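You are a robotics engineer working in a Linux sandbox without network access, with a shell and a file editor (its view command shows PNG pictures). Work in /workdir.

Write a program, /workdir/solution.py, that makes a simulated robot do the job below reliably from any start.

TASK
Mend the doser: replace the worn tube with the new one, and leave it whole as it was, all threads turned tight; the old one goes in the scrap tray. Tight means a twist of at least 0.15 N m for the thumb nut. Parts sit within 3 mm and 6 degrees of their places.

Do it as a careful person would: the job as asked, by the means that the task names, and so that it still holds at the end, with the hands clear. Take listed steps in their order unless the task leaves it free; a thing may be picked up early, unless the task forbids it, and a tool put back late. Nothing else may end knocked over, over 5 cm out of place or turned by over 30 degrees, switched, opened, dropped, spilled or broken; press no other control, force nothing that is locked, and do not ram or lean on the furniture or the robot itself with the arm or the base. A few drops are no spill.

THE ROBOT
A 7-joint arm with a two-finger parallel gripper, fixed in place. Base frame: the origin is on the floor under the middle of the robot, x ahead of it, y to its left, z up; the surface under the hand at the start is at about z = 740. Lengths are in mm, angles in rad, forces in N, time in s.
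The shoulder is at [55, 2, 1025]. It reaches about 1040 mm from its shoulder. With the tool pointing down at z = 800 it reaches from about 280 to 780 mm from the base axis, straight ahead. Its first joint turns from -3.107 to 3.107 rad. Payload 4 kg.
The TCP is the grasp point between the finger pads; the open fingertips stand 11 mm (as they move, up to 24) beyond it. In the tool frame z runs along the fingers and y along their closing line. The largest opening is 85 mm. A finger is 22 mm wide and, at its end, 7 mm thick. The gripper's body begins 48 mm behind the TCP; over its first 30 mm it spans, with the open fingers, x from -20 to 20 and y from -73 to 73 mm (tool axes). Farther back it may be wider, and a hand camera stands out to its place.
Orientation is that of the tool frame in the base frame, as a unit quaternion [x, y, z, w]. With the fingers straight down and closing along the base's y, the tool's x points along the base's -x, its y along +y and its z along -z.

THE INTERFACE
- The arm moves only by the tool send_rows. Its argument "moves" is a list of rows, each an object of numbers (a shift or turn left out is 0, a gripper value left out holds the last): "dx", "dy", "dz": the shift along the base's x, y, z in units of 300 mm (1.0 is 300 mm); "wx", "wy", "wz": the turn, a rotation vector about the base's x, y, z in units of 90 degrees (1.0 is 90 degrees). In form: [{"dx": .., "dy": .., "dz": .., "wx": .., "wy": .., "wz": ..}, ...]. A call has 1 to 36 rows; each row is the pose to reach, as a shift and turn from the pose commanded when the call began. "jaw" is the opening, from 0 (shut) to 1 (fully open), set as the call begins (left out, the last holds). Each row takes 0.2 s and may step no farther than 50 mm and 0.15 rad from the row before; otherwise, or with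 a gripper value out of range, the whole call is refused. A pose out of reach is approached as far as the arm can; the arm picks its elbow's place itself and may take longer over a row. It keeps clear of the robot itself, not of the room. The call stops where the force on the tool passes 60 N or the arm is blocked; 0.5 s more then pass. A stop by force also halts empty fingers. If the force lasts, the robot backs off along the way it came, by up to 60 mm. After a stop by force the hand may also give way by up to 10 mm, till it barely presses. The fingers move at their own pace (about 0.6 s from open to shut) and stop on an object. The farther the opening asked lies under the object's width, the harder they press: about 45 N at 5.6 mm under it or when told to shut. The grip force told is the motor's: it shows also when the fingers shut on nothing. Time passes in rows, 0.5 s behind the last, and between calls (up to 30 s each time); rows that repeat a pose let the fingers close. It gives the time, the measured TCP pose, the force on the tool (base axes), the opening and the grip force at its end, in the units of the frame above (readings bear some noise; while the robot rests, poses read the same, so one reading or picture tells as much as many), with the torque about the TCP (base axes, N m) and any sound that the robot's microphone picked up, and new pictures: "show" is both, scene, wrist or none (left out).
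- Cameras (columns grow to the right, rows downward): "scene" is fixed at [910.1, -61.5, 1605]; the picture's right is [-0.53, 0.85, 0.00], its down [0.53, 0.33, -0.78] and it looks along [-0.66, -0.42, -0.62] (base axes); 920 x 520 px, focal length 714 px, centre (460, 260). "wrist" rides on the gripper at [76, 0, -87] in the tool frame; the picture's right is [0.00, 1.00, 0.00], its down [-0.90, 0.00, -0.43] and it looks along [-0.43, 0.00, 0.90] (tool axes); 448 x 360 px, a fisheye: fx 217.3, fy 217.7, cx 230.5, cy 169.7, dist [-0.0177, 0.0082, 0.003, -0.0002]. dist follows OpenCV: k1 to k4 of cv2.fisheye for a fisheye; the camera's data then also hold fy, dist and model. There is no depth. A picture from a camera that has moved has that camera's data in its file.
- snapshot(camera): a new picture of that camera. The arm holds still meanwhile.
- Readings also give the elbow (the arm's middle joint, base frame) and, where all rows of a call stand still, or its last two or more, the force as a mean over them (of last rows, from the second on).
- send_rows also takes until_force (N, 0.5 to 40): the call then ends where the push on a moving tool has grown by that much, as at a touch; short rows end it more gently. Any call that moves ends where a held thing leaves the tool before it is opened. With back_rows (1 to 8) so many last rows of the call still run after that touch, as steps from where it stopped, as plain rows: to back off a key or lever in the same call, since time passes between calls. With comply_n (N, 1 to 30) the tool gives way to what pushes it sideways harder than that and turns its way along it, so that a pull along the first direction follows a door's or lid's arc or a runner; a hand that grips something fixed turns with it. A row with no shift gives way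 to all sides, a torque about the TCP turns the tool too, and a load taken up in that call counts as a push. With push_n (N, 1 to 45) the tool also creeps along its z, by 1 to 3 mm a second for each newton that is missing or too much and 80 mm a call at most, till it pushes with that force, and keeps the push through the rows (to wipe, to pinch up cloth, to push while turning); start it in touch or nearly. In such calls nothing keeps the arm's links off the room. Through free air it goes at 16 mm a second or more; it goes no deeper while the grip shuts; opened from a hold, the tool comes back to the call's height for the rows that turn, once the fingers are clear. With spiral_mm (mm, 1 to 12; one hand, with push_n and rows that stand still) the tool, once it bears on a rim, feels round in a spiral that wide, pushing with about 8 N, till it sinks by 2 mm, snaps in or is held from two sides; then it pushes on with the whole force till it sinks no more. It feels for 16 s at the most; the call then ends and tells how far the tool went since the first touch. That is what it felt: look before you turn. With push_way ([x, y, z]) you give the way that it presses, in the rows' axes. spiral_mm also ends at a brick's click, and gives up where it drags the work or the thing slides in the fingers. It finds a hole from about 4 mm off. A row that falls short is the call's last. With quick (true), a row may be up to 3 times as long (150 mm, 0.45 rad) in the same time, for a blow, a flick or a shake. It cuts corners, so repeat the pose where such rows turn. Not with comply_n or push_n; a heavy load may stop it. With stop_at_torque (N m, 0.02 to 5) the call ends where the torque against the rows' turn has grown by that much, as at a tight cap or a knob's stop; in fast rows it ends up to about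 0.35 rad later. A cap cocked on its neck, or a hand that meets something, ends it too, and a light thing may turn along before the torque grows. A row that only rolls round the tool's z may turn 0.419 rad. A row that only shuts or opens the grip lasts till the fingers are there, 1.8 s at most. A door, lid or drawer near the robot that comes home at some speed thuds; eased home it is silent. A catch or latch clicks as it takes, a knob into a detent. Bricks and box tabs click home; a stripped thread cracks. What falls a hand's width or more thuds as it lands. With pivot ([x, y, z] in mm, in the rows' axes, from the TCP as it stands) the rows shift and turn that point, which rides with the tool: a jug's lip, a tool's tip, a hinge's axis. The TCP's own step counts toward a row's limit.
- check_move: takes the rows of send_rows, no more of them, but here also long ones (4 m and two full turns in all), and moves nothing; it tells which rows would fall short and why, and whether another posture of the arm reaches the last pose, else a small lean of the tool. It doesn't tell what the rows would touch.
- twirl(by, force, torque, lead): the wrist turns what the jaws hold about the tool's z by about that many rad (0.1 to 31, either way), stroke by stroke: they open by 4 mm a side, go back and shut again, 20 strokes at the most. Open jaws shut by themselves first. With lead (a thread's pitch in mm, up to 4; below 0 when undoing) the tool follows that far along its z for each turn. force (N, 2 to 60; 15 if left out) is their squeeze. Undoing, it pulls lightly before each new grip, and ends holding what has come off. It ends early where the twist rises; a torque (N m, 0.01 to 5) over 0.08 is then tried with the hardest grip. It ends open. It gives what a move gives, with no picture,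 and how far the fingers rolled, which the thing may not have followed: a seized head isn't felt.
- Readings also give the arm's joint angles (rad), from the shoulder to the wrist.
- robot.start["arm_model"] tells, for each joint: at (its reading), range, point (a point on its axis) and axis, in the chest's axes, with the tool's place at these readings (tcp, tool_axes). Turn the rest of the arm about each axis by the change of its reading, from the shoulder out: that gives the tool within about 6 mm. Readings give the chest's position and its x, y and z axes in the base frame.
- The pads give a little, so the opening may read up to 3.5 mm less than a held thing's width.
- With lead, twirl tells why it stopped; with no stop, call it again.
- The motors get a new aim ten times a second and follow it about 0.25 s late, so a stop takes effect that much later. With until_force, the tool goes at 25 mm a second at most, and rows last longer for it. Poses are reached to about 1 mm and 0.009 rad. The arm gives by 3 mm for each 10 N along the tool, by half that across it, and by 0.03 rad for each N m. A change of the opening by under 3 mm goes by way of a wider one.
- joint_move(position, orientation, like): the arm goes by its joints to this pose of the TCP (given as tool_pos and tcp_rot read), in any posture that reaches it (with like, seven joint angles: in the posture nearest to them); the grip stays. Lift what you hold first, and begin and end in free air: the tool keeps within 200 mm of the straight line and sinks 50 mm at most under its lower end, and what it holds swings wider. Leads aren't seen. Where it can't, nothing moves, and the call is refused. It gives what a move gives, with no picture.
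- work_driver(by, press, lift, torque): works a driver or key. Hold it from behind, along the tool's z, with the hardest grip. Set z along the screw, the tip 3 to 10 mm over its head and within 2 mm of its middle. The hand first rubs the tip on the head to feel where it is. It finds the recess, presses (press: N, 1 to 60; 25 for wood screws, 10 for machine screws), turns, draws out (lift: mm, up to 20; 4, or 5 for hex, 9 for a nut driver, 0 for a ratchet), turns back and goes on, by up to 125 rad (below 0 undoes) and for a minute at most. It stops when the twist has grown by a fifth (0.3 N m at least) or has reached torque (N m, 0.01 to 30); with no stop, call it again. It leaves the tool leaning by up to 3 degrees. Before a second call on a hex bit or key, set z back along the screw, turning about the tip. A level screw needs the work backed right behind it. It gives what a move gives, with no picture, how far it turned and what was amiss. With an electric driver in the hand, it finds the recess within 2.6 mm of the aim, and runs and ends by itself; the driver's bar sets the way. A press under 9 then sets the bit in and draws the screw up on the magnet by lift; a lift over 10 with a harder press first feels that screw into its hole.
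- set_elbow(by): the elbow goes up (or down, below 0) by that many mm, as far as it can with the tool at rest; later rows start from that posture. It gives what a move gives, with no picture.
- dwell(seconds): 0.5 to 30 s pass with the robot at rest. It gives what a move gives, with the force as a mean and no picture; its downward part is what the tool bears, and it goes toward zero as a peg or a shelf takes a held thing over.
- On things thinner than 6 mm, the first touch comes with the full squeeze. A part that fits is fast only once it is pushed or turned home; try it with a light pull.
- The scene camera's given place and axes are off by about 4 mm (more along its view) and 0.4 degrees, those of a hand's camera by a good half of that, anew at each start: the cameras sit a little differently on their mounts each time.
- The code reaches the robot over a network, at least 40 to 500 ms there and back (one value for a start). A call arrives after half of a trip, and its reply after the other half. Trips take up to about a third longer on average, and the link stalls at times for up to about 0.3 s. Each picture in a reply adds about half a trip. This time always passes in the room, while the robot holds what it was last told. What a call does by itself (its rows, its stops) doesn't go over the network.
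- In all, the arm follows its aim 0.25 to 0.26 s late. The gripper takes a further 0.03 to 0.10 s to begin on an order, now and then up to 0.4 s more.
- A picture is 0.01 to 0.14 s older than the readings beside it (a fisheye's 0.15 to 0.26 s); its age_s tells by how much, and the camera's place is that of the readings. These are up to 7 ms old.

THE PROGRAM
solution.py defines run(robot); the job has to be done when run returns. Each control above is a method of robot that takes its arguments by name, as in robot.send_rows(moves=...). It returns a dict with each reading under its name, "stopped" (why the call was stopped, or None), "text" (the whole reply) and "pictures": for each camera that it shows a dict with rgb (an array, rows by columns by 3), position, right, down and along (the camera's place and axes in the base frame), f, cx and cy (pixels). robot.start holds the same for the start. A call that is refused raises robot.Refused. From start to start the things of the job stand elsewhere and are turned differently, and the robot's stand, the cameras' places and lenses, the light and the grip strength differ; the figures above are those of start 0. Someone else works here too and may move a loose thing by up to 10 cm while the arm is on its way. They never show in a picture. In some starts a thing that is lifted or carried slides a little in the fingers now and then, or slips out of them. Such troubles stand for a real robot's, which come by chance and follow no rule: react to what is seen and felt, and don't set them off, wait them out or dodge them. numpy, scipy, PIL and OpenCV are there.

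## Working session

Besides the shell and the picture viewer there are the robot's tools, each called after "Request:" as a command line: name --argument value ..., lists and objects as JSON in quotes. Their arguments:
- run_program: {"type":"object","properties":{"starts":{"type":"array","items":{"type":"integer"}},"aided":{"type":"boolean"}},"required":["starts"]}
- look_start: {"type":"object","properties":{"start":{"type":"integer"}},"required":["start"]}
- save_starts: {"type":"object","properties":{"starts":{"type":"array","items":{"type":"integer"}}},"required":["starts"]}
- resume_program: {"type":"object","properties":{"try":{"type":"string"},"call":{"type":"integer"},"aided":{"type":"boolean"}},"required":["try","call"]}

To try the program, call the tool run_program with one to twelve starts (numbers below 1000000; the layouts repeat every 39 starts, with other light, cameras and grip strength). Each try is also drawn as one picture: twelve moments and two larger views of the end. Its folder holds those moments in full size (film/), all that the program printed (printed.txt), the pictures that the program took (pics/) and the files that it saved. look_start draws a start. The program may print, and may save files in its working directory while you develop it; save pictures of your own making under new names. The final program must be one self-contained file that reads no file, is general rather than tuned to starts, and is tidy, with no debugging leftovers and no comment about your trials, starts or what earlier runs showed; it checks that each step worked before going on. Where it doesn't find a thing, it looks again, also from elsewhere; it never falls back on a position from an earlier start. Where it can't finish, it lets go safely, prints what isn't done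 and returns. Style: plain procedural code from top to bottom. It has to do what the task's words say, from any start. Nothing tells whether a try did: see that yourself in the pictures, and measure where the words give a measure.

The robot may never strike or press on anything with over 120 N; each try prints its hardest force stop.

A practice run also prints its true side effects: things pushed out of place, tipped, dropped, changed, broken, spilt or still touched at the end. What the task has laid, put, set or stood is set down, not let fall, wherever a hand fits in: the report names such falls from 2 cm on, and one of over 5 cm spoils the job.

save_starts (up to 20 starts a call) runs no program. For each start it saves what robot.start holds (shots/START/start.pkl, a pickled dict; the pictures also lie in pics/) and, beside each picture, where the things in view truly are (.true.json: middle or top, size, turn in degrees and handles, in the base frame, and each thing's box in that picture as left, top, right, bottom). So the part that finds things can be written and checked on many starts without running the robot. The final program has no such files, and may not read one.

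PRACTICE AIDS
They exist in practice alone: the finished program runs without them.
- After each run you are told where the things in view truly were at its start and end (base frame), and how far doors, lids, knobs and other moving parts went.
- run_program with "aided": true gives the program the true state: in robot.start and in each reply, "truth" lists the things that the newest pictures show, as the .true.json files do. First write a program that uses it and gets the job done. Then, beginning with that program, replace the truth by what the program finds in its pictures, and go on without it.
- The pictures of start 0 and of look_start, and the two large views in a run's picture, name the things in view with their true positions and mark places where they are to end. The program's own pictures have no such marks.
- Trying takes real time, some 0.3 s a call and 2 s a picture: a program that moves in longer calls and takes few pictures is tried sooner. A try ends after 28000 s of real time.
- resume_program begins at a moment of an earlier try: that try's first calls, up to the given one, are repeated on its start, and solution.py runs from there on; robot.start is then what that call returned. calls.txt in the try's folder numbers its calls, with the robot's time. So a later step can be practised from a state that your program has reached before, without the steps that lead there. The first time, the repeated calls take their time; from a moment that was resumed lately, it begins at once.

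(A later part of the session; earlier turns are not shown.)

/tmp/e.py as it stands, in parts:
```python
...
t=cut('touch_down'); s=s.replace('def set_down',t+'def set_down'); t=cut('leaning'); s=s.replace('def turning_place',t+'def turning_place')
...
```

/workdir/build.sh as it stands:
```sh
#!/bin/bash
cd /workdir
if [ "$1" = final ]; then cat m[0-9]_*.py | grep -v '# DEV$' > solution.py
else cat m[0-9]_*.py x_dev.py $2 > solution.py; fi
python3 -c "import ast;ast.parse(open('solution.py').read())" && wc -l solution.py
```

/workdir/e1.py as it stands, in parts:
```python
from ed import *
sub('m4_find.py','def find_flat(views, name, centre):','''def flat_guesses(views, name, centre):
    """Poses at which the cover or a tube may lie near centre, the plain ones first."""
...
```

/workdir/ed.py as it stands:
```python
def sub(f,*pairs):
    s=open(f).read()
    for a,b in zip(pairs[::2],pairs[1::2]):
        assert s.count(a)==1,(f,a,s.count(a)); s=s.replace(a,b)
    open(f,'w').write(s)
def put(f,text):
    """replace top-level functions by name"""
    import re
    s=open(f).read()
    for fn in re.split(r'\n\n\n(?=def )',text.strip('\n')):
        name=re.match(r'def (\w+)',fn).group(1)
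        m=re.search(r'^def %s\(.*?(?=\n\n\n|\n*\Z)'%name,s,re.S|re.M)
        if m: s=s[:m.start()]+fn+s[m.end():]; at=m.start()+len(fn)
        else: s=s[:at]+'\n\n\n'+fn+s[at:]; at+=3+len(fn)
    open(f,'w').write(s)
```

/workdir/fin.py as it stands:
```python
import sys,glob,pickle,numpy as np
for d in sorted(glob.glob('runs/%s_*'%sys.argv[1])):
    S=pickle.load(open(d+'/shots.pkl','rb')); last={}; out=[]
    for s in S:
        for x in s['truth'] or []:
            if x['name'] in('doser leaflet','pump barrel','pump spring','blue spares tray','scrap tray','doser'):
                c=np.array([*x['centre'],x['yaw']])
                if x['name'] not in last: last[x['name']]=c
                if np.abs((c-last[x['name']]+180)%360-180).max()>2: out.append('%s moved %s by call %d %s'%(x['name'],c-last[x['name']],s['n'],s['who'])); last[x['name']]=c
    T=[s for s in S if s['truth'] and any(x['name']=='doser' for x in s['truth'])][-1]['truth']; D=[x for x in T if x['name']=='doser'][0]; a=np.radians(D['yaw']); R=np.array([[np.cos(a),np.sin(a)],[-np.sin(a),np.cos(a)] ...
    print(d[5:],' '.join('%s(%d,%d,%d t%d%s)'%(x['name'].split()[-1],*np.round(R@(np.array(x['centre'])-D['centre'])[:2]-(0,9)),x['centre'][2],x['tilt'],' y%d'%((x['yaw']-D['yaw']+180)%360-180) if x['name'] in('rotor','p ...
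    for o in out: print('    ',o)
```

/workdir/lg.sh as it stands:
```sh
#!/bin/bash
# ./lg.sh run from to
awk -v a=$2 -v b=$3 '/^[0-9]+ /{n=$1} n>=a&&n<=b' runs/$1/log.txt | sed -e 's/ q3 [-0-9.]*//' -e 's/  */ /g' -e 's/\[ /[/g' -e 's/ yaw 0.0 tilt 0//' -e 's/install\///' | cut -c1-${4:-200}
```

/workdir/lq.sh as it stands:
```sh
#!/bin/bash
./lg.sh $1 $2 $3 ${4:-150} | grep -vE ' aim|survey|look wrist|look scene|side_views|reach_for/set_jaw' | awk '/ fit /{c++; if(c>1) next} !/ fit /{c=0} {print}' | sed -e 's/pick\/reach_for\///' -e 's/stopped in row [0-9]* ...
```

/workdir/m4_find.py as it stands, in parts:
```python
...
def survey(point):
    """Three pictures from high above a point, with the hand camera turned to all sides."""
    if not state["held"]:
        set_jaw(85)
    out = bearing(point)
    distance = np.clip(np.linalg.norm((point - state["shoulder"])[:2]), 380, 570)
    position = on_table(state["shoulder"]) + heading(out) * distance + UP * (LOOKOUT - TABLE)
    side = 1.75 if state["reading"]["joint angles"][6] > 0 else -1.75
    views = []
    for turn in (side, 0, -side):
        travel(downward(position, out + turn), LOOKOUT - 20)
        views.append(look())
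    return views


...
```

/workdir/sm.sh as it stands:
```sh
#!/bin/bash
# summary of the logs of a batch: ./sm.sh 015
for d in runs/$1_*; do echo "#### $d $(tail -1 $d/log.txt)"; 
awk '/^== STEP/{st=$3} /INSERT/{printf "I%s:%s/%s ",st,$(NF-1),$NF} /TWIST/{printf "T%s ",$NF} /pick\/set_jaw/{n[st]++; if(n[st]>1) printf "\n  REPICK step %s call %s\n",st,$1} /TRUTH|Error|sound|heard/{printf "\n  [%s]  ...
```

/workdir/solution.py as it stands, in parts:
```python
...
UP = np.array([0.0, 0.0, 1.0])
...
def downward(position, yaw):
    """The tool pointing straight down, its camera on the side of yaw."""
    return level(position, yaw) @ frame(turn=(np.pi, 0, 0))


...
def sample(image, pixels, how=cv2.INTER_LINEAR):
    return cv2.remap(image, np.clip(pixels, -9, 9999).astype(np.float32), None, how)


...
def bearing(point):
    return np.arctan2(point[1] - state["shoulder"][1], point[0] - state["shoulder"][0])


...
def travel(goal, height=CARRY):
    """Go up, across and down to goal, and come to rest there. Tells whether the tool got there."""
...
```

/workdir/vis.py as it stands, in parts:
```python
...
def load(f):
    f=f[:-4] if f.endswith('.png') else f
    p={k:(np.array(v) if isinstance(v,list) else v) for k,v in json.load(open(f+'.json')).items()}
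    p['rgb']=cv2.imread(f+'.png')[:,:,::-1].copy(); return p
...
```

```bash
cd /workdir; ./sm.sh 032 | cut -c1-200 | head -70; python3 fin.py 032; grep -h "tighten" runs/032_start488/log.txt runs/032_start540/log.txt runs/032_start473/log.txt| cut -c1-220
```

```text
#### runs/032_start473 real 1693
  [4] 102 park/set_down/touch_down/feel t605 [446.5, -299.9, 796.8] F [ 0  1 -1] w 0.1 q3 -0.1 q7 -0.1 stopped in row 19: the held thing left the tool; the commanded pose is now the measured one 
  [4]    TRUTH [('roller', [507.0, -302.0, 749.0], -160.0, 180), ('roller', [358.0, -211.0, 749.0], -36.0, 0)]
  [4]    TRUTH [('roller', [507.0, -302.0, 749.0], -160.0, 180), ('roller', [358.0, -211.0, 749.0], -36.0, 0)]
  REPICK step 4 call 123
  REPICK step 4 call 150
I6:0/8.4 I6:1/-0.6 I7:0/-0.2 I8:0/-0.0 I9:0/0.5 I10:0/2.8 I10:1/-0.7 
  REPICK step 11 call 301
I11:0/-0.4 
#### runs/032_start488 real 1566
I6:0/0.9 I7:0/-0.0 I8:0/-0.1 I9:0/0.4 I10:0/-0.3 I11:0/-0.0 
#### runs/032_start501 real 1548
I6:0/0.1 I7:0/-0.2 I8:0/0.1 I9:0/1.0 I10:0/-0.3 I11:0/-0.2 
#### runs/032_start504 real 1536
I6:0/8.8 I6:1/8.6 I6:2/8.8 I6:3/-0.3 I7:0/-0.1 I8:0/-0.4 I9:0/0.3 I10:0/-0.4 I11:0/-0.4 
#### runs/032_start527 real 1508
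I6:0/-0.4 I7:0/0.2 I8:0/-0.2 I9:0/0.3 I10:0/3.2 I10:1/-0.7 I11:0/-0.4 
#### runs/032_start540 real 1552
I6:0/7.5 I6:1/21.1 I6:2/-0.9 I7:0/-0.3 I8:0/-0.3 I9:0/0.1 I10:0/-1.0 I11:0/-0.6 
032_start473 tube(0,-17,800 t0 y1) rotor(0,0,800 t0 y1) cover(1,0,826 t0 y0) roller(-20,-1,802 t0) roller(21,0,802 t0) nut(-60,0,827 t0) nut(60,1,827 t0)
032_start488 tube(0,-17,800 t0 y0) rotor(0,0,800 t0 y3) cover(0,-1,826 t0 y1) roller(-21,-1,802 t0) roller(21,1,802 t0) nut(-60,0,827 t0) nut(60,1,827 t0)
032_start501 tube(0,-17,800 t0 y-1) rotor(1,0,800 t0 y-2) cover(1,0,826 t0 y-1) roller(-20,1,802 t0) roller(21,-1,802 t0) nut(-60,0,827 t0) nut(60,0,827 t0)
032_start504 tube(0,-16,800 t0 y-1) rotor(1,0,800 t0 y0) cover(1,0,826 t0 y0) roller(-20,1,802 t0) roller(21,-1,802 t0) nut(-59,0,827 t0) nut(61,0,827 t0)
032_start527 tube(1,-17,800 t0 y0) rotor(0,-1,800 t0 y1) cover(0,0,826 t0 y0) roller(-21,0,802 t0) roller(21,0,802 t0) nut(-60,0,827 t0) nut(59,0,827 t0)
032_start540 tube(0,-17,800 t0 y0) rotor(1,0,800 t0 y0) cover(1,0,826 t0 y0) roller(-20,-1,802 t0) roller(21,0,802 t0) nut(-60,0,827 t0) nut(60,1,827 t0)
     doser moved [2. 3. 0. 2.] by call 245 install/look
201 install/tighten/stroke t845 [-30.3, -716.9, 851.7] F [-3 -2  4] w 24.4 q3 0.4 q7 -1.7  
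202 install/tighten/twirl t905 [-31.1, -717.3, 850.8] F [-1  1  0] w 37.6 q3 0.4 q7 -2.8  ['fingers rolled: 13.614', 'strokes: 5']
203 install/tighten/twirl t965 [-31.0, -716.8, 849.1] F [0 0 1] w 37.6 q3 0.4 q7 -2.8  ['fingers rolled: 12.566', 'strokes: 5']
204 install/tighten/twirl t1017 [-30.4, -717.9, 849.0] F [1 0 0] w 37.3 q3 0.2 q7 -0.8 the twist at the wrist rose to the torque asked for ['fingers rolled: 8.133', 'strokes: 5']
205 install/tighten/set_jaw t1018 [-30.6, -717.7, 849.1] F [0 0 0] w 23.9 q3 0.2 q7 -0.8  
206 install/tighten/stroke t1021 [-30.6, -717.8, 849.1] F [-1  0  0] w 23.9 q3 0.2 q7 -0.8 stopped in row 5: the torque grew by the amount asked; the commanded pose is now the measured one 
222 install/tighten/stroke t1056 [87.1, -697.8, 850.6] F [ 3 -1  4] w 23.9 q3 0.2 q7 -1.7  
223 install/tighten/twirl t1117 [87.5, -697.5, 850.2] F [0 0 0] w 37.3 q3 0.5 q7 -2.7  ['fingers rolled: 13.614', 'strokes: 5']
224 install/tighten/twirl t1189 [87.7, -698.5, 848.5] F [0 0 0] w 37.3 q3 0.5 q7 -2.7  ['fingers rolled: 15.708', 'strokes: 6']
225 install/tighten/twirl t1228 [88.3, -698.1, 847.5] F [0 0 0] w 37.3 q3 0.3 q7 -0.7 the twist at the wrist rose to the torque asked for ['fingers rolled: 5.149', 'strokes: 4']
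226 install/tighten/set_jaw t1229 [88.2, -697.9, 847.5] F [-1 -1  1] w 24.1 q3 0.3 q7 -0.7  
227 install/tighten/stroke t1231 [88.2, -697.9, 847.5] F [1 0 0] w 24.1 q3 0.3 q7 -0.7 stopped in row 3: the torque grew by the amount asked; the commanded pose is now the measured one 
216 install/tighten/stroke t807 [389.6, -591.0, 851.0] F [-4  0  4] w 24.0 q3 0.5 q7 -1.6  
217 install/tighten/twirl t868 [390.1, -591.1, 848.7] F [1 0 0] w 37.1 q3 0.6 q7 -2.8  ['fingers rolled: 13.788', 'strokes: 5']
218 install/tighten/twirl t927 [389.6, -590.0, 847.8] F [1 0 0] w 37.1 q3 0.6 q7 -2.8  ['fingers rolled: 12.566', 'strokes: 5']
219 install/tighten/twirl t980 [389.7, -590.6, 846.1] F [-1  0  0] w 37.1 q3 0.3 q7 -0.7 the twist at the wrist rose to the torque asked for ['fingers rolled: 7.854', 'strokes: 5']
220 install/tighten/set_jaw t981 [389.7, -590.6, 846.1] F [ 1 -1  0] w 23.9 q3 0.3 q7 -0.7  
221 install/tighten/stroke t982 [389.8, -590.6, 846.1] F [0 1 0] w 23.9 q3 0.3 q7 -0.7 stopped in row 4: the torque grew by the amount asked; the commanded pose is now the measured one 
237 install/tighten/stroke t1013 [506.8, -566.4, 850.8] F [ 0 -3  4] w 24.5 q3 0.1 q7 -1.8  
238 install/tighten/twirl t1074 [508.3, -567.1, 847.1] F [0 0 0] w 37.0 q3 0.3 q7 -2.6  ['fingers rolled: 13.439', 'strokes: 5']
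239 install/tighten/twirl t1133 [508.7, -566.4, 845.8] F [ 0 -1  0] w 37.0 q3 0.3 q7 -2.7  ['fingers rolled: 12.566', 'strokes: 5']
240 install/tighten/twirl t1185 [509.6, -564.5, 843.7] F [0 0 0] w 37.0 q3 0.2 q7 -0.7 the twist at the wrist rose to the torque asked for ['fingers rolled: 8.29', 'strokes: 5']
241 install/tighten/set_jaw t1186 [509.6, -564.5, 843.8] F [-1  1  0] w 24.1 q3 0.2 q7 -0.7  
242 install/tighten/stroke t1187 [509.6, -564.5, 843.8] F [-1  2  1] w 24.1 q3 0.2 q7 -0.7 stopped in row 4: the torque grew by the amount asked; the commanded pose is now the measured one 
269 install/tighten/stroke t910 [471.5, -86.2, 850.9] F [0 3 4] w 24.0 q3 0.1 q7 -1.7  
270 install/tighten/twirl t971 [471.3, -87.4, 849.0] F [ 0 -2  1] w 37.5 q3 1.0 q7 -3.0  ['fingers rolled: 14.486', 'strokes: 6']
271 install/tighten/twirl t1042 [471.1, -87.0, 847.1] F [-1  0  0] w 36.4 q3 1.1 q7 -3.0  ['fingers rolled: 15.708', 'strokes: 6']
272 install/tighten/twirl t1079 [471.0, -87.2, 847.0] F [-1  1  0] w 37.3 q3 0.3 q7 -0.7 the twist at the wrist rose to the torque asked for ['fingers rolled: 4.259', 'strokes: 4']
273 install/tighten/set_jaw t1080 [471.1, -87.1, 847.0] F [ 0  1 -1] w 23.9 q3 0.3 q7 -0.7  
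274 install/tighten/stroke t1081 [471.1, -87.2, 847.0] F [-1  0  0] w 23.9 q3 0.3 q7 -0.7 stopped in row 3: the torque grew by the amount asked; the commanded pose is now the measured one 
310 install/tighten/stroke t1149 [436.4, 27.9, 855.5] F [ 0 -1  5] w 24.7 q3 0.5 q7 -1.4  
311 install/tighten/twirl t1211 [434.7, 27.8, 851.3] F [1 0 1] w 37.7 q3 1.2 q7 -3.1  ['fingers rolled: 14.661', 'strokes: 6']
312 install/tighten/twirl t1283 [435.2, 28.4, 849.2] F [ 0 -1  0] w 37.7 q3 1.2 q7 -3.1  ['fingers rolled: 15.708', 'strokes: 6']
313 install/tighten/twirl t1347 [435.0, 28.6, 849.0] F [0 0 0] w 37.2 q3 0.2 q7 -0.5 the twist at the wrist rose to the torque asked for ['fingers rolled: 10.088', 'strokes: 6']
314 install/tighten/set_jaw t1348 [435.0, 28.7, 849.0] F [ 0 -1  3] w 24.2 q3 0.2 q7 -0.5  
315 install/tighten/stroke t1350 [435.0, 28.6, 849.0] F [2 0 0] w 24.2 q3 0.3 q7 -0.5 stopped in row 4: the torque grew by the amount asked; the commanded pose is now the measured one 
```

```bash
cd /workdir && ./lq.sh 032_start473 276 310 200 | head -60; ./build.sh final; awk 'length>120' solution.py; grep -n -i "DEV\|log(\|trace_\|truth\|start [0-9]" solution.py | grep -v "np.log"; python3 -m pyflakes solution.py 2>/dev/null; grep -n "def calibrate" -A26 solution.py
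```

```text
276 let_go t1084 [471.4, -87.0, 877.0] F [0 0 1] w 40.6 q7 -0.7 
 fit doser 0.68 [454.2 -30.2 740. ] d [0.4 -0.7 0. ] [0. 0. -0.2] err [1.2 0.8 0. ] yaw -0.3 tilt 0
== STEP 11 second nut install after call 277
279 approach/travel t1087 [451.8, -229.6, 803.9] F [0 0 0] w 40.6 q7 0.2 
 fit second nut 0.91 [452.9 -228.6 740. ] d [0.1 0.1 0. ] [0. 0. 1.9] err [0.9 -0.6 0. ]
281 feel t1089 [452.6, -227.3, 790.3] F [0 1 0] w 40.6 q7 0.2 
282 feel t1092 [453.2, -228.0, 766.6] F [-1 -1 1] w 40.6 q7 0.2 
283 pick/set_jaw t1093 [453.2, -228.0, 766.6] F [0 -1 0] w 24.3 q7 0.2 
 fit second nut 0.88 [452.9 -227.7 739.9] d [-0.6 0.4 0. ] [0. -0. -0.] err [0.9 0.3 -0.1] yaw 0.0 tilt 1
285 pick/lift/draw_up t1095 [453.5, -228.1, 781.5] F [-1 0 1] w 24.3 q7 0.2 
286 insert/approach/travel t1100 [434.7, 28.9, 869.2] F [0 0 0] w 24.3 q7 1.5 
 fit doser 0.52 [453.5 -31.1 740. ] d [-0.7 -0.9 0. ] [0. 0. -0.2] err [0.5 -0.1 0. ] yaw -0.5 tilt 0
spot cover [339. 198.] spare 24
spot second nut [453. -228.] spare 25
288 park/set_down/touch_down/travel t1105 [454.7, -230.2, 877.3] F [0 0 1] w 24.3 q7 0.1 
 fit second nut 0.24 [454.4 -229.8 853.3] d [-0. 0.1 2.6] [0. 0. -0.] err [0.5 0.1 -35.7] yaw 0.0 tilt 1
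290 park/set_down/touch_down/feel t1110 [452.5, -228.0, 778.1] F [0 0 0] w 24.3 q7 0.2 
291 park/set_down/touch_down/feel t1115 [453.5, -228.1, 761.8] F [0 0 0] w 23.6 q7 0.2 !force 
292 park/set_down/touch_down/feel t1116 [453.6, -228.2, 761.7] F [-2 0 3] w 23.6 q7 0.2 
293 park/set_down/let_go/set_jaw t1117 [454.0, -228.0, 762.4] F [0 0 5] w 38.6 q7 0.2 
294 park/set_down/let_go t1119 [453.3, -227.9, 790.3] F [0 0 0] w 40.5 q7 0.2 
 fit second nut 0.87 [451. -226.4 740. ] d [-2.4 2. 0. ] [0. 0. 1.6] err [1. -0.4 0. ]
297 approach/travel t1123 [451.2, -225.1, 803.0] F [1 0 1] w 40.5 q7 0.1 
 fit second nut 0.91 [451.1 -226.8 740. ] d [0.1 -0.3 0. ] [0. 0. 1.3] err [1.1 -0.8 0. ]
299 feel t1124 [450.6, -227.1, 790.2] F [0 0 0] w 40.5 q7 0.1 
300 feel t1127 [450.4, -227.0, 767.7] F [0 0 0] w 40.5 q7 0.2 
301 pick/set_jaw t1128 [450.4, -227.0, 767.7] F [1 0 -1] w 24.7 q7 0.2 
 fit second nut 0.93 [450.7 -227.2 739.8] d [-0.6 0.2 0. ] [-0. 0. -0.] err [0.7 -0.1 -0.2]
303 pick/lift/draw_up t1130 [451.2, -226.9, 781.8] F [0 0 0] w 24.7 q7 0.1 
304 insert/approach/travel t1135 [433.3, 25.9, 868.8] F [-1 0 0] w 24.7 q7 1.5 
 fit doser 0.57 [454. -30.4 740. ] d [0.4 0.7 0. ] [0. 0. 0.4] err [1. 0.6 0. ] yaw -0.1 tilt 0
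306 insert t1136 [435.6, 27.5, 860.3] F [0 -1 0] w 24.7 q7 1.5 
307 insert/ease_home/lower t1139 [435.7, 27.4, 855.6] F [0 0 1] w 24.7 q7 1.5 !force 
308 insert/ease_home/lower t1140 [435.4, 27.4, 855.2] F [0 -1 0] w 24.7 q7 1.5 !force 
309 insert/ease_home/lower t1142 [434.9, 27.5, 851.7] F [-2 0 -2] w 24.7 q7 1.5 !force 
INSERT second nut 0 -0.4
310 tighten/stroke t1149 [436.4, 27.9, 855.5] F [0 -1 5] w 24.7 q7 -1.4 
1447 solution.py
703:def calibrate():
704-    """Find the doser, and with it the hand camera's true mount, from all round. Gives the pictures."""
705-    doser = search_table("doser")
706-    for _ in range(3):
707-        high = survey(doser[:3, 3])
708-        found = [pose for view in high[::-1] if (pose := search(view, "doser", doser[:3, 3], 140)) is not None]
709-        if not found:
710-            doser = search_table("doser")
711-            continue
712-        doser, near = found[0], []
713-        side = 1.75 if state["reading"]["joint angles"][6] > 0 else -1.75
714-        for turn, height in ((side, 135), (0, 135), (-side, 135)):
715-            travel(downward(doser[:3, 3] + UP * height, bearing(doser[:3, 3]) + turn))
716-            near.append(look())
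717-        shape = shape_of("doser")
718-        doser, _ = fit(high + near, shape, doser, (5, 5, 0, 0, 0, 0.1), (10, 8, 6, 4, 3, 2, 2), calibrate=True)
719-        shares = [fit([view], shape, doser, (0.1, 0.1, 0, 0, 0, 0), (2,))[1] for view in high + near]
720-        if min(shares[3:]) > 0.5 and np.median(shares[:3]) > 0.4:
721-            state["poses"]["doser"] = doser
722-            return high + near
723-        state["mount"] = np.zeros(6)
724-    raise RuntimeError("the pictures of the doser do not agree")
725-
726-
727-def refind(view, name, known):
728-    """The pose of the doser or a part at or round its known pose, or None."""
729-    enough, sure = (0.45, 0.5) if name == "doser" else (0.5 if name in (*state["strayed"], "worn tube") else 0.62, 0.82)
```

```bash
cd /workdir && python3 - <<'E'
from ed import *
sub('m4_find.py','''        for turn, height in ((side, 135), (0, 135), (-side, 135)):
            travel(downward(doser[:3, 3] + UP * height, bearing(doser[:3, 3]) + turn))''','''        for turn in (side, 0, -side):
            travel(downward(doser[:3, 3] + UP * 135, bearing(doser[:3, 3]) + turn))''')
E
./build.sh final; cp solution.py final033.py; python3 - <<'E'
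import ast,builtins
src=open('/workdir/solution.py').read(); t=ast.parse(src)
defs={n.name for n in t.body if isinstance(n,ast.FunctionDef)}
used={n.id for n in ast.walk(t) if isinstance(n,ast.Name) and isinstance(n.ctx,ast.Load)}
stored={n.id for n in ast.walk(t) if isinstance(n,ast.Name) and isinstance(n.ctx,ast.Store)}|{a.arg for a in ast.walk(t) if isinstance(a,ast.arg)}|{n.name for n in ast.walk(t) if isinstance(n,ast.FunctionDef)}
print('unused',defs-used, {x for x in stored-used if x.isupper()})
print('undefined',used-stored-set(dir(builtins))-{'np','cv2','itertools','ndimage','Rotation'})
import random
random.seed(5)
L=[20,33]+random.sample([k for k in range(39) if k not in (20,33)],37)
print([39*(15+i%10)+l for i,l in enumerate(L)])
E
```

```text
1447 solution.py
unused {'run'} set()
undefined {'trouble'}
[605, 657, 679, 725, 776, 781, 849, 873, 918, 972, 614, 629, 666, 713, 773, 787, 831, 875, 924, 954, 609, 624, 669, 715, 745, 782, 856, 896, 922, 970, 595, 643, 672, 728, 763, 794, 850, 866, 925]
```

Request:
run_program --starts '[605,657,679,725,776,781,849,873,918,972,614,629]'

```text
start 605: the program ran to its end; ended at 1202 s after 241 calls; force stops 0; side effects: none; picture: runs/033_start605/film.png
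truly, at the start (base frame, mm): doser middle [29.0, -700.0, 784.0], turned -169.0 degrees; new tube middle [-195.0, -573.0, 754.0], turned -29.0 degrees; rotor middle [30.0, -709.0, 800.0], turned -169.0 degrees; pump cover middle [30.0, -709.0, 826.0], turned -169.0 degrees; roller middle [51.0, -705.0, 802.0], turned -169.0 degrees; roller middle [10.0, -713.0, 802.0], turned -169.0 degrees; thumb nut middle [89.0, -698.0, 827.0], turned -169.0 degrees; thumb nut middle [-29.0, -720.0, 827.0], turned -169.0 degrees; worn tube middle [27.0, -692.0, 800.0], turned -169.0 degrees; scrap top [275.0, -586.0, 744.0], turned 176.0 degrees; scrap tray middle [275.0, -586.0, 752.0], turned 176.0 degrees; pump barrel middle [-50.0, -310.0, 791.0], turned -173.0 degrees
truly, at the end (base frame, mm): doser middle [26.0, -698.0, 784.0], turned -171.0 degrees; new tube middle [25.0, -690.0, 800.0], turned -172.0 degrees; rotor middle [28.0, -708.0, 800.0], turned -171.0 degrees; pump cover middle [28.0, -707.0, 826.0], turned -171.0 degrees; roller middle [48.0, -704.0, 802.0], turned -171.0 degrees; roller middle [7.0, -711.0, 802.0], turned -174.0 degrees; thumb nut middle [87.0, -698.0, 827.0], turned -176.0 degrees; thumb nut middle [-32.0, -716.0, 827.0], turned -158.0 degrees; worn tube middle [277.0, -586.0, 754.0], turned -3.0 degrees; scrap top [275.0, -586.0, 744.0], turned 176.0 degrees; doser leaflet middle [50.0, -900.0, 873.0], turned -180.0 degrees; scrap tray middle [275.0, -586.0, 752.0], turned 176.0 degrees; blue spares tray middle [-193.0, -582.0, 744.0], turned -166.0 degrees

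start 657: the program ran to its end; ended at 1200 s after 243 calls; force stops 0; side effects: none; picture: runs/033_start657/film.png
truly, at the start (base frame, mm): doser middle [447.0, -572.0, 784.0], turned -170.0 degrees; new tube middle [241.0, -685.0, 754.0], turned -159.0 degrees; rotor middle [448.0, -580.0, 800.0], turned -170.0 degrees; pump cover middle [448.0, -580.0, 826.0], turned -170.0 degrees; roller middle [469.0, -577.0, 802.0], turned -170.0 degrees; roller middle [428.0, -584.0, 802.0], turned -170.0 degrees; thumb nut middle [507.0, -570.0, 827.0], turned -170.0 degrees; thumb nut middle [389.0, -591.0, 827.0], turned -170.0 degrees; worn tube middle [445.0, -564.0, 800.0], turned -170.0 degrees; scrap top [538.0, -350.0, 744.0], turned -146.0 degrees; scrap tray middle [538.0, -350.0, 752.0], turned -146.0 degrees
truly, at the end (base frame, mm): doser middle [448.0, -568.0, 784.0], turned -167.0 degrees; new tube middle [447.0, -561.0, 800.0], turned -167.0 degrees; rotor middle [450.0, -577.0, 800.0], turned -167.0 degrees; pump cover middle [451.0, -577.0, 826.0], turned -167.0 degrees; roller middle [470.0, -573.0, 802.0], turned -142.0 degrees; roller middle [430.0, -582.0, 802.0], turned -169.0 degrees; thumb nut middle [509.0, -563.0, 827.0], turned -165.0 degrees; thumb nut middle [392.0, -591.0, 827.0], turned -178.0 degrees; worn tube middle [540.0, -351.0, 754.0], turned -145.0 degrees; scrap top [538.0, -350.0, 744.0], turned -146.0 degrees; doser leaflet middle [646.0, -705.0, 873.0], turned -137.0 degrees; scrap tray middle [538.0, -350.0, 752.0], turned -146.0 degrees; blue spares tray middle [241.0, -684.0, 744.0], turned -159.0 degrees

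start 679: the program ran to its end; ended at 1198 s after 234 calls; force stops 0; side effects: none; picture: runs/033_start679/film.png
truly, at the start (base frame, mm): doser middle [16.0, -556.0, 784.0], turned -165.0 degrees; new tube middle [-167.0, -607.0, 755.0], turned 179.0 degrees; rotor middle [19.0, -565.0, 800.0], turned -165.0 degrees; pump cover middle [19.0, -565.0, 826.0], turned -165.0 degrees; roller middle [39.0, -560.0, 802.0], turned -165.0 degrees; roller middle [-2.0, -570.0, 802.0], turned -165.0 degrees; thumb nut middle [77.0, -550.0, 827.0], turned -165.0 degrees; thumb nut middle [-39.0, -580.0, 827.0], turned -165.0 degrees; worn tube middle [14.0, -548.0, 800.0], turned -165.0 degrees; scrap top [249.0, -620.0, 744.0], turned 171.0 degrees; scrap tray middle [249.0, -620.0, 752.0], turned 171.0 degrees; pump barrel middle [-50.0, -360.0, 791.0], turned -173.0 degrees
truly, at the end (base frame, mm): doser middle [16.0, -557.0, 784.0], turned -166.0 degrees; new tube middle [14.0, -549.0, 800.0], turned -166.0 degrees; rotor middle [18.0, -566.0, 800.0], turned -167.0 degrees; pump cover middle [18.0, -565.0, 826.0], turned -166.0 degrees; roller middle [38.0, -561.0, 802.0], turned 114.0 degrees; roller middle [-3.0, -571.0, 802.0], turned -169.0 degrees; thumb nut middle [76.0, -551.0, 827.0], turned 139.0 degrees; thumb nut middle [-40.0, -580.0, 827.0], turned -161.0 degrees; worn tube middle [251.0, -618.0, 754.0], turned -9.0 degrees; scrap top [249.0, -620.0, 744.0], turned 171.0 degrees; pump barrel middle [-50.0, -360.0, 791.0], turned -173.0 degrees; scrap tray middle [249.0, -620.0, 752.0], turned 171.0 degrees; blue spares tray middle [-180.0, -638.0, 744.0], turned 176.0 degrees; doser leaflet middle [105.0, -951.0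, 873.0], turned 176.0 degrees

start 725: the program ran to its end; ended at 1279 s after 249 calls; force stops 0; side effects: none; picture: runs/033_start725/film.png
truly, at the start (base frame, mm): doser middle [319.0, 539.0, 784.0], turned -10.0 degrees; new tube middle [514.0, 766.0, 754.0], turned 27.0 degrees; rotor middle [321.0, 548.0, 800.0], turned -10.0 degrees; pump cover middle [321.0, 548.0, 826.0], turned -10.0 degrees; roller middle [300.0, 552.0, 802.0], turned -10.0 degrees; roller middle [341.0, 544.0, 802.0], turned -10.0 degrees; thumb nut middle [262.0, 559.0, 827.0], turned -10.0 degrees; thumb nut middle [380.0, 537.0, 827.0], turned -10.0 degrees; worn tube middle [318.0, 531.0, 800.0], turned -10.0 degrees; scrap top [94.0, 676.0, 744.0], turned 30.0 degrees; pump barrel middle [400.0, 410.0, 791.0], turned 7.0 degrees; pump spring middle [600.0, 450.0, 758.0], turned 12.0 degrees
truly, at the end (base frame, mm): doser middle [320.0, 540.0, 784.0], turned -10.0 degrees; new tube middle [319.0, 532.0, 800.0], turned -11.0 degrees; rotor middle [322.0, 548.0, 800.0], turned -10.0 degrees; pump cover middle [321.0, 549.0, 826.0], turned -10.0 degrees; roller middle [301.0, 552.0, 802.0], turned -6.0 degrees; roller middle [342.0, 545.0, 802.0], turned -11.0 degrees; thumb nut middle [262.0, 559.0, 827.0], turned -26.0 degrees; thumb nut middle [381.0, 538.0, 827.0], turned -15.0 degrees; worn tube middle [96.0, 678.0, 754.0], turned 30.0 degrees; scrap top [94.0, 676.0, 744.0], turned 30.0 degrees; pump barrel middle [400.0, 410.0, 791.0], turned 7.0 degrees; scrap tray middle [94.0, 676.0, 752.0], turned 30.0 degrees

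start 776: the program ran to its end; ended at 1207 s after 241 calls; force stops 0; side effects: none; picture: runs/033_start776/film.png
truly, at the start (base frame, mm): doser middle [450.0, 39.0, 784.0], turned -13.0 degrees; new tube middle [605.0, -161.0, 754.0], turned -92.0 degrees; rotor middle [452.0, 48.0, 800.0], turned -13.0 degrees; pump cover middle [452.0, 48.0, 826.0], turned -13.0 degrees; roller middle [431.0, 53.0, 802.0], turned -13.0 degrees; roller middle [472.0, 43.0, 802.0], turned -13.0 degrees; thumb nut middle [393.0, 62.0, 827.0], turned -13.0 degrees; thumb nut middle [510.0, 35.0, 827.0], turned -13.0 degrees; worn tube middle [448.0, 31.0, 800.0], turned -13.0 degrees; scrap top [573.0, 292.0, 744.0], turned -71.0 degrees; pump spring middle [350.0, -200.0, 758.0], turned -78.0 degrees; pump barrel middle [310.0, 0.0, 791.0], turned -83.0 degrees; blue spares tray middle [604.0, -161.0, 744.0], turned -92.0 degrees
truly, at the end (base frame, mm): doser middle [449.0, 40.0, 784.0], turned -14.0 degrees; new tube middle [448.0, 32.0, 800.0], turned -14.0 degrees; rotor middle [452.0, 48.0, 800.0], turned -15.0 degrees; pump cover middle [452.0, 49.0, 826.0], turned -14.0 degrees; roller middle [432.0, 54.0, 802.0], turned -8.0 degrees; roller middle [472.0, 43.0, 802.0], turned -13.0 degrees; thumb nut middle [393.0, 63.0, 827.0], turned -16.0 degrees; thumb nut middle [510.0, 34.0, 827.0], turned -26.0 degrees; worn tube middle [573.0, 291.0, 754.0], turned 109.0 degrees; scrap top [573.0, 292.0, 744.0], turned -71.0 degrees; pump barrel middle [310.0, 0.0, 791.0], turned -83.0 degrees; pump spring middle [350.0, -200.0, 758.0], turned -78.0 degrees; scrap tray middle [573.0, 292.0, 752.0], turned -71.0 degrees; blue spares tray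 middle [604.0, -161.0, 744.0], turned -92.0 degrees

start 781: the program ran to its end; ended at 1221 s after 243 calls; force stops 0; side effects: none; picture: runs/033_start781/film.png
truly, at the start (base frame, mm): doser middle [116.0, -580.0, 784.0], turned 166.0 degrees; new tube middle [-89.0, -723.0, 754.0], turned 177.0 degrees; rotor middle [114.0, -589.0, 800.0], turned 166.0 degrees; pump cover middle [114.0, -589.0, 826.0], turned 166.0 degrees; roller middle [134.0, -594.0, 802.0], turned 166.0 degrees; roller middle [94.0, -584.0, 802.0], turned 166.0 degrees; thumb nut middle [172.0, -603.0, 827.0], turned 166.0 degrees; thumb nut middle [56.0, -574.0, 827.0], turned 166.0 degrees; worn tube middle [118.0, -572.0, 800.0], turned 166.0 degrees; scrap top [358.0, -668.0, 744.0], turned -178.0 degrees; pump spring middle [-150.0, -450.0, 758.0], turned -168.0 degrees; pump barrel middle [50.0, -410.0, 791.0], turned -173.0 degrees
truly, at the end (base frame, mm): doser middle [116.0, -581.0, 784.0], turned 166.0 degrees; new tube middle [118.0, -573.0, 800.0], turned 167.0 degrees; rotor middle [114.0, -590.0, 800.0], turned 167.0 degrees; pump cover middle [114.0, -589.0, 826.0], turned 166.0 degrees; roller middle [134.0, -594.0, 802.0], turned 167.0 degrees; roller middle [94.0, -585.0, 802.0], turned 166.0 degrees; thumb nut middle [172.0, -604.0, 827.0], turned 160.0 degrees; thumb nut middle [56.0, -576.0, 827.0], turned 152.0 degrees; worn tube middle [359.0, -667.0, 754.0], turned -178.0 degrees; scrap top [358.0, -668.0, 744.0], turned -178.0 degrees; pump barrel middle [50.0, -410.0, 791.0], turned -173.0 degrees; scrap tray middle [358.0, -668.0, 752.0], turned -178.0 degrees; blue spares tray middle [-89.0, -722.0, 744.0], turned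 177.0 degrees; doser leaflet middle [169.0, -1002.0, 873.0], turned 177.0 degrees

start 849: the program ran to its end; ended at 1255 s after 235 calls; force stops 0; side effects: none; picture: runs/033_start849/film.png
truly, at the start (base frame, mm): doser middle [100.0, -547.0, 784.0], turned 178.0 degrees; new tube middle [87.0, -761.0, 750.0], turned 108.0 degrees; rotor middle [100.0, -556.0, 800.0], turned 178.0 degrees; pump cover middle [100.0, -556.0, 826.0], turned 178.0 degrees; roller middle [121.0, -557.0, 802.0], turned 178.0 degrees; roller middle [79.0, -556.0, 802.0], turned 178.0 degrees; thumb nut middle [160.0, -558.0, 827.0], turned 178.0 degrees; thumb nut middle [40.0, -554.0, 827.0], turned 178.0 degrees; worn tube middle [100.0, -539.0, 800.0], turned 178.0 degrees; scrap top [290.0, -704.0, 744.0], turned 171.0 degrees; pump barrel middle [-50.0, -410.0, 791.0], turned -173.0 degrees; pump spring middle [-250.0, -450.0, 758.0], turned -168.0 degrees
truly, at the end (base frame, mm): doser middle [100.0, -547.0, 784.0], turned 178.0 degrees; new tube middle [101.0, -540.0, 800.0], turned 178.0 degrees; rotor middle [100.0, -556.0, 800.0], turned 176.0 degrees; pump cover middle [100.0, -556.0, 826.0], turned 178.0 degrees; roller middle [120.0, -558.0, 802.0], turned 177.0 degrees; roller middle [79.0, -555.0, 802.0], turned 174.0 degrees; thumb nut middle [160.0, -559.0, 827.0], turned 180.0 degrees; thumb nut middle [40.0, -554.0, 827.0], turned 170.0 degrees; worn tube middle [292.0, -704.0, 754.0], turned 171.0 degrees; scrap top [290.0, -704.0, 744.0], turned 171.0 degrees; scrap tray middle [290.0, -704.0, 752.0], turned 171.0 degrees; pump barrel middle [-50.0, -410.0, 791.0], turned -173.0 degrees

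start 873: the program ran to its end; ended at 1197 s after 257 calls; force stops 0; side effects: none; picture: runs/033_start873/film.png
truly, at the start (base frame, mm): doser middle [335.0, -462.0, 784.0], turned -129.0 degrees; new tube middle [265.0, -668.0, 754.0], turned -115.0 degrees; rotor middle [342.0, -468.0, 800.0], turned -129.0 degrees; pump cover middle [342.0, -468.0, 826.0], turned -129.0 degrees; roller middle [355.0, -452.0, 802.0], turned -129.0 degrees; roller middle [329.0, -484.0, 802.0], turned -129.0 degrees; thumb nut middle [380.0, -421.0, 827.0], turned -129.0 degrees; thumb nut middle [304.0, -515.0, 827.0], turned -129.0 degrees; worn tube middle [329.0, -457.0, 800.0], turned -129.0 degrees; scrap top [595.0, -315.0, 744.0], turned -130.0 degrees; pump barrel middle [148.0, -361.0, 791.0], turned -128.0 degrees; pump spring middle [35.0, -530.0, 758.0], turned -123.0 degrees; blue spares tray middle [264.0, -667.0, 744.0], turned -115.0 degrees
truly, at the end (base frame, mm): doser middle [335.0, -463.0, 784.0], turned -129.0 degrees; new tube middle [329.0, -458.0, 800.0], turned -129.0 degrees; rotor middle [342.0, -469.0, 800.0], turned -131.0 degrees; pump cover middle [343.0, -468.0, 826.0], turned -129.0 degrees; roller middle [355.0, -453.0, 802.0], turned -134.0 degrees; roller middle [328.0, -484.0, 802.0], turned -129.0 degrees; thumb nut middle [380.0, -422.0, 827.0], turned -143.0 degrees; thumb nut middle [304.0, -515.0, 827.0], turned -127.0 degrees; worn tube middle [595.0, -313.0, 754.0], turned 50.0 degrees; scrap top [595.0, -315.0, 744.0], turned -130.0 degrees; pump barrel middle [148.0, -361.0, 791.0], turned -128.0 degrees; scrap tray middle [595.0, -315.0, 752.0], turned -130.0 degrees; blue spares tray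 middle [264.0, -667.0, 744.0], turned -115.0 degrees; doser leaflet middle [648.0, -709.0, 873.0], turned -134.0 degrees

start 918: the program ran to its end; ended at 1193 s after 237 calls; force stops 0; side effects: none; picture: runs/033_start918/film.png
truly, at the start (base frame, mm): doser middle [66.0, -594.0, 784.0], turned 165.0 degrees; new tube middle [-151.0, -723.0, 754.0], turned -173.0 degrees; rotor middle [64.0, -602.0, 800.0], turned 165.0 degrees; pump cover middle [64.0, -602.0, 826.0], turned 165.0 degrees; roller middle [84.0, -608.0, 802.0], turned 165.0 degrees; roller middle [44.0, -597.0, 802.0], turned 165.0 degrees; thumb nut middle [122.0, -618.0, 827.0], turned 165.0 degrees; thumb nut middle [6.0, -587.0, 827.0], turned 165.0 degrees; worn tube middle [68.0, -586.0, 800.0], turned 165.0 degrees; scrap top [352.0, -677.0, 744.0], turned -180.0 degrees; pump barrel middle [0.0, -410.0, 791.0], turned -173.0 degrees; pump spring middle [-200.0, -450.0, 758.0], turned -168.0 degrees; blue spares tray middle [-151.0, -722.0, 744.0], turned -173.0 degrees
truly, at the end (base frame, mm): doser middle [66.0, -594.0, 784.0], turned 166.0 degrees; new tube middle [68.0, -587.0, 800.0], turned 165.0 degrees; rotor middle [64.0, -603.0, 800.0], turned 166.0 degrees; pump cover middle [63.0, -604.0, 826.0], turned 166.0 degrees; roller middle [84.0, -608.0, 802.0], turned 161.0 degrees; roller middle [44.0, -598.0, 802.0], turned 170.0 degrees; thumb nut middle [122.0, -618.0, 827.0], turned 157.0 degrees; thumb nut middle [6.0, -588.0, 827.0], turned 171.0 degrees; worn tube middle [352.0, -680.0, 754.0], turned -179.0 degrees; scrap top [352.0, -677.0, 744.0], turned -180.0 degrees; pump barrel middle [0.0, -410.0, 791.0], turned -173.0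 degrees; scrap tray middle [352.0, -677.0, 752.0], turned -180.0 degrees; blue spares tray middle [-151.0, -722.0, 744.0], turned -173.0 degrees; doser leaflet middle [129.0, -1003.0, 873.0], turned 178.0 degrees

start 972: the program ran to its end; ended at 1268 s after 296 calls; force stops 0; side effects: none; picture: runs/033_start972/film.png
truly, at the start (base frame, mm): doser middle [478.0, -518.0, 784.0], turned -174.0 degrees; new tube middle [295.0, -622.0, 754.0], turned -75.0 degrees; rotor middle [479.0, -527.0, 800.0], turned -174.0 degrees; pump cover middle [479.0, -527.0, 826.0], turned -174.0 degrees; roller middle [499.0, -524.0, 802.0], turned -174.0 degrees; roller middle [458.0, -529.0, 802.0], turned -174.0 degrees; thumb nut middle [538.0, -520.0, 827.0], turned -174.0 degrees; thumb nut middle [419.0, -533.0, 827.0], turned -174.0 degrees; worn tube middle [477.0, -510.0, 800.0], turned -174.0 degrees; scrap top [595.0, -339.0, 744.0], turned -139.0 degrees; pump spring middle [35.0, -530.0, 758.0], turned -123.0 degrees; pump barrel middle [148.0, -361.0, 791.0], turned -128.0 degrees; blue spares tray middle [274.0, -616.0, 744.0], turned -140.0 degrees
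truly, at the end (base frame, mm): doser middle [477.0, -517.0, 784.0], turned -174.0 degrees; new tube middle [476.0, -509.0, 800.0], turned -174.0 degrees; rotor middle [478.0, -527.0, 800.0], turned -173.0 degrees; pump cover middle [477.0, -527.0, 826.0], turned -174.0 degrees; roller middle [498.0, -524.0, 802.0], turned -150.0 degrees; roller middle [457.0, -530.0, 802.0], turned -152.0 degrees; thumb nut middle [538.0, -520.0, 827.0], turned -166.0 degrees; thumb nut middle [419.0, -532.0, 827.0], turned -177.0 degrees; worn tube middle [597.0, -339.0, 754.0], turned -139.0 degrees; scrap top [595.0, -339.0, 744.0], turned -139.0 degrees; doser leaflet middle [636.0, -707.0, 873.0], turned -135.0 degrees; scrap tray middle [595.0, -339.0, 752.0], turned -139.0 degrees; blue spares tray middle [274.0, -616.0, 744.0], turned -140.0 degrees

start 614: the program ran to its end; ended at 1203 s after 241 calls; force stops 0; side effects: none; picture: runs/033_start614/film.png
truly, at the start (base frame, mm): doser middle [120.0, -553.0, 784.0], turned 158.0 degrees; new tube middle [-140.0, -651.0, 754.0], turned 75.0 degrees; rotor middle [117.0, -561.0, 800.0], turned 158.0 degrees; pump cover middle [117.0, -561.0, 826.0], turned 158.0 degrees; roller middle [136.0, -569.0, 802.0], turned 158.0 degrees; roller middle [97.0, -553.0, 802.0], turned 158.0 degrees; thumb nut middle [172.0, -584.0, 827.0], turned 158.0 degrees; thumb nut middle [61.0, -538.0, 827.0], turned 158.0 degrees; worn tube middle [123.0, -545.0, 800.0], turned 158.0 degrees; scrap top [348.0, -620.0, 744.0], turned 176.0 degrees; pump barrel middle [0.0, -360.0, 791.0], turned -173.0 degrees; pump spring middle [-200.0, -400.0, 758.0], turned -168.0 degrees
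truly, at the end (base frame, mm): doser middle [119.0, -553.0, 784.0], turned 158.0 degrees; new tube middle [122.0, -546.0, 800.0], turned 158.0 degrees; rotor middle [116.0, -561.0, 800.0], turned 158.0 degrees; pump cover middle [115.0, -561.0, 826.0], turned 157.0 degrees; roller middle [135.0, -569.0, 802.0], turned 174.0 degrees; roller middle [96.0, -553.0, 802.0], turned -145.0 degrees; thumb nut middle [171.0, -584.0, 827.0], turned 163.0 degrees; thumb nut middle [60.0, -539.0, 827.0], turned 149.0 degrees; worn tube middle [348.0, -622.0, 754.0], turned 176.0 degrees; scrap top [348.0, -620.0, 744.0], turned 176.0 degrees; scrap tray middle [348.0, -620.0, 752.0], turned 176.0 degrees; pump barrel middle [0.0, -360.0, 791.0], turned -173.0 degrees; doser leaflet middle [127.0, -950.0, 873.0], turned -180.0 degrees; blue spares tray middle [-132.0, -648.0, 744.0], turned -177.0 degrees

start 629: the program ran to its end; ended at 1234 s after 257 calls; force stops 0; side effects: none; picture: runs/033_start629/film.png
truly, at the start (base frame, mm): doser middle [444.0, -33.0, 784.0], turned -72.0 degrees; new tube middle [579.0, -349.0, 753.0], turned 163.0 degrees; rotor middle [452.0, -30.0, 800.0], turned -72.0 degrees; pump cover middle [452.0, -30.0, 826.0], turned -72.0 degrees; roller middle [446.0, -10.0, 802.0], turned -72.0 degrees; roller middle [459.0, -50.0, 802.0], turned -72.0 degrees; thumb nut middle [434.0, 27.0, 827.0], turned -72.0 degrees; thumb nut middle [471.0, -87.0, 827.0], turned -72.0 degrees; worn tube middle [436.0, -35.0, 800.0], turned -72.0 degrees; scrap top [593.0, 187.0, 744.0], turned -99.0 degrees; scrap tray middle [593.0, 187.0, 752.0], turned -99.0 degrees; pump barrel middle [310.0, -100.0, 791.0], turned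 -83.0 degrees; doser leaflet middle [900.0, 0.0, 873.0], turned -90.0 degrees; blue spares tray middle [628.0, -235.0, 744.0], turned -102.0 degrees
truly, at the end (base frame, mm): doser middle [445.0, -33.0, 784.0], turned -72.0 degrees; new tube middle [437.0, -35.0, 800.0], turned -72.0 degrees; rotor middle [454.0, -30.0, 800.0], turned -73.0 degrees; pump cover middle [453.0, -29.0, 826.0], turned -73.0 degrees; roller middle [448.0, -11.0, 802.0], turned -72.0 degrees; roller middle [460.0, -50.0, 802.0], turned -53.0 degrees; thumb nut middle [435.0, 27.0, 827.0], turned -80.0 degrees; thumb nut middle [471.0, -87.0, 827.0], turned -74.0 degrees; worn tube middle [594.0, 187.0, 754.0], turned 81.0 degrees; scrap top [593.0, 187.0, 744.0], turned -99.0 degrees; pump barrel middle [310.0, -100.0, 791.0], turned -83.0 degrees; scrap tray middle [593.0, 187.0, 752.0], turned -99.0 degrees; pump spring middle [350.0, -300.0, 758.0], turned -78.0 degrees; blue spares tray middle [628.0, -235.0, 744.0], turned -102.0 degrees
```

```bash
cd /workdir; for d in runs/033_*; do echo "$d printed: [$(cat $d/printed.txt | tr '\n' ' ' | cut -c1-300)] left-tool: $(grep -c 'left the tool' $d/calls.txt) twist: $(grep -c 'twist at the wrist rose' $d/calls.txt) torque: $(grep -c 'torque grew' $d/calls.txt)"; done; tail -12 runs/033_start605/calls.txt | cut -c1-250; ls runs/033_start605
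```

```text
runs/033_start605 printed: [] left-tool: 0 twist: 0 torque: 0
runs/033_start614 printed: [] left-tool: 0 twist: 0 torque: 0
runs/033_start629 printed: [] left-tool: 0 twist: 0 torque: 0
runs/033_start657 printed: [] left-tool: 0 twist: 0 torque: 0
runs/033_start679 printed: [] left-tool: 0 twist: 0 torque: 0
runs/033_start725 printed: [] left-tool: 0 twist: 0 torque: 0
runs/033_start776 printed: [] left-tool: 0 twist: 0 torque: 0
runs/033_start781 printed: [] left-tool: 0 twist: 0 torque: 0
runs/033_start849 printed: [] left-tool: 0 twist: 0 torque: 0
runs/033_start873 printed: [] left-tool: 0 twist: 0 torque: 0
runs/033_start918 printed: [] left-tool: 0 twist: 0 torque: 0
runs/033_start972 printed: [] left-tool: 0 twist: 0 torque: 0
230 1011.4 s send_rows
231 1014.0 s send_rows
232 1021.9 s send_rows
233 1081.7 s twirl
234 1141.1 s twirl
235 1193.8 s twirl
236 1194.9 s send_rows
237 1196.2 s send_rows
238 1197.3 s send_rows
239 1198.6 s send_rows
240 1198.7 s snapshot
241 1201.5 s send_rows
calls.txt
film
film.png
pics
printed.txt
solution.py
```

View /workdir/runs/033_start972/film.png

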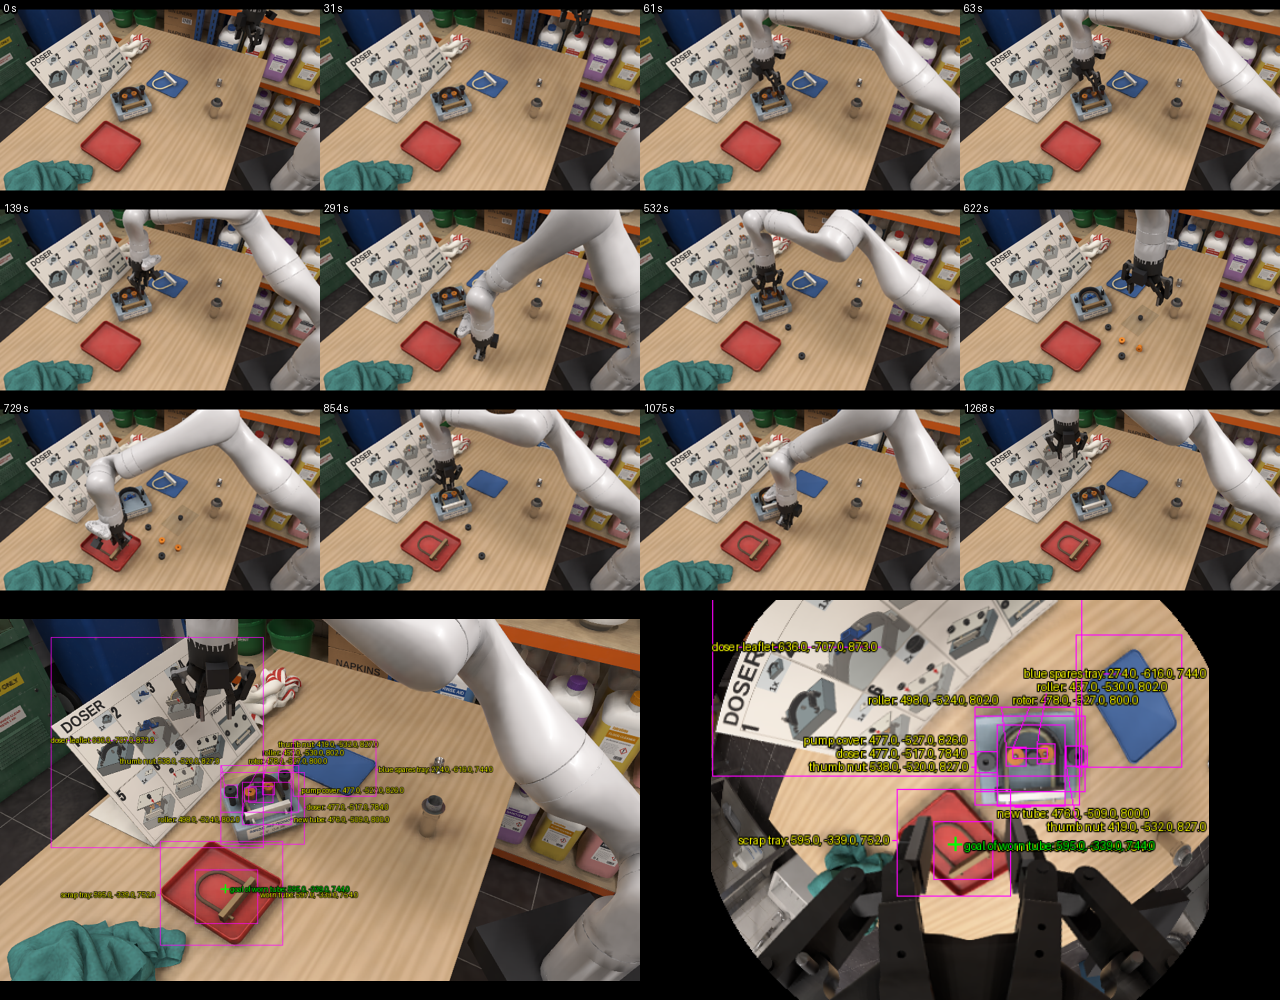

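```bash
cd /workdir && cat > ev.py <<'E'
import sys,glob,json,os
for d in sorted(glob.glob('runs/%s_*'%sys.argv[1])):
    P=[]
    for f in sorted(glob.glob(d+'/pics/*.json')):
        if 'true' in f: continue
        j=json.load(open(f)); P.append((os.path.basename(f)[:-5],j.get('position')))
    hi=[n for n,p in P if 'wrist' in n and p and p[2]>1100]
    calls=[l.split() for l in open(d+'/calls.txt') if l[0].isdigit()]
    print(d[5:],'pics',len(P),'twirls',sum(c[-1]=='twirl' for c in calls),'high',[h.split('_')[0] for h in hi],'|',open(d+'/printed.txt').read().strip()[:200])
E
python3 ev.py 033
```

```text
033_start605 pics 62 twirls 12 high ['000', '007', '010', '012'] | 
033_start614 pics 66 twirls 12 high ['000', '007', '010', '012', '027', '030', '032'] | 
033_start629 pics 66 twirls 12 high ['000', '009', '012', '014', '029', '032', '034'] | 
033_start657 pics 66 twirls 12 high ['000', '008', '011', '013', '148', '150', '152'] | 
033_start679 pics 62 twirls 12 high ['000', '007', '010', '012'] | 
033_start725 pics 66 twirls 12 high ['000', '008', '011', '013'] | 
033_start776 pics 66 twirls 12 high ['000', '007', '010', '012', '027', '029', '032'] | 
033_start781 pics 66 twirls 12 high ['000', '007', '010', '012', '148', '150', '152'] | 
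033_start849 pics 62 twirls 12 high ['000', '007', '010', '013'] | 
033_start873 pics 68 twirls 12 high ['000', '008', '011', '013', '028', '031', '033'] | 
033_start918 pics 62 twirls 12 high ['000', '008', '011', '013'] | 
033_start972 pics 75 twirls 12 high ['000', '007', '010', '012', '126', '128', '130'] | 
```

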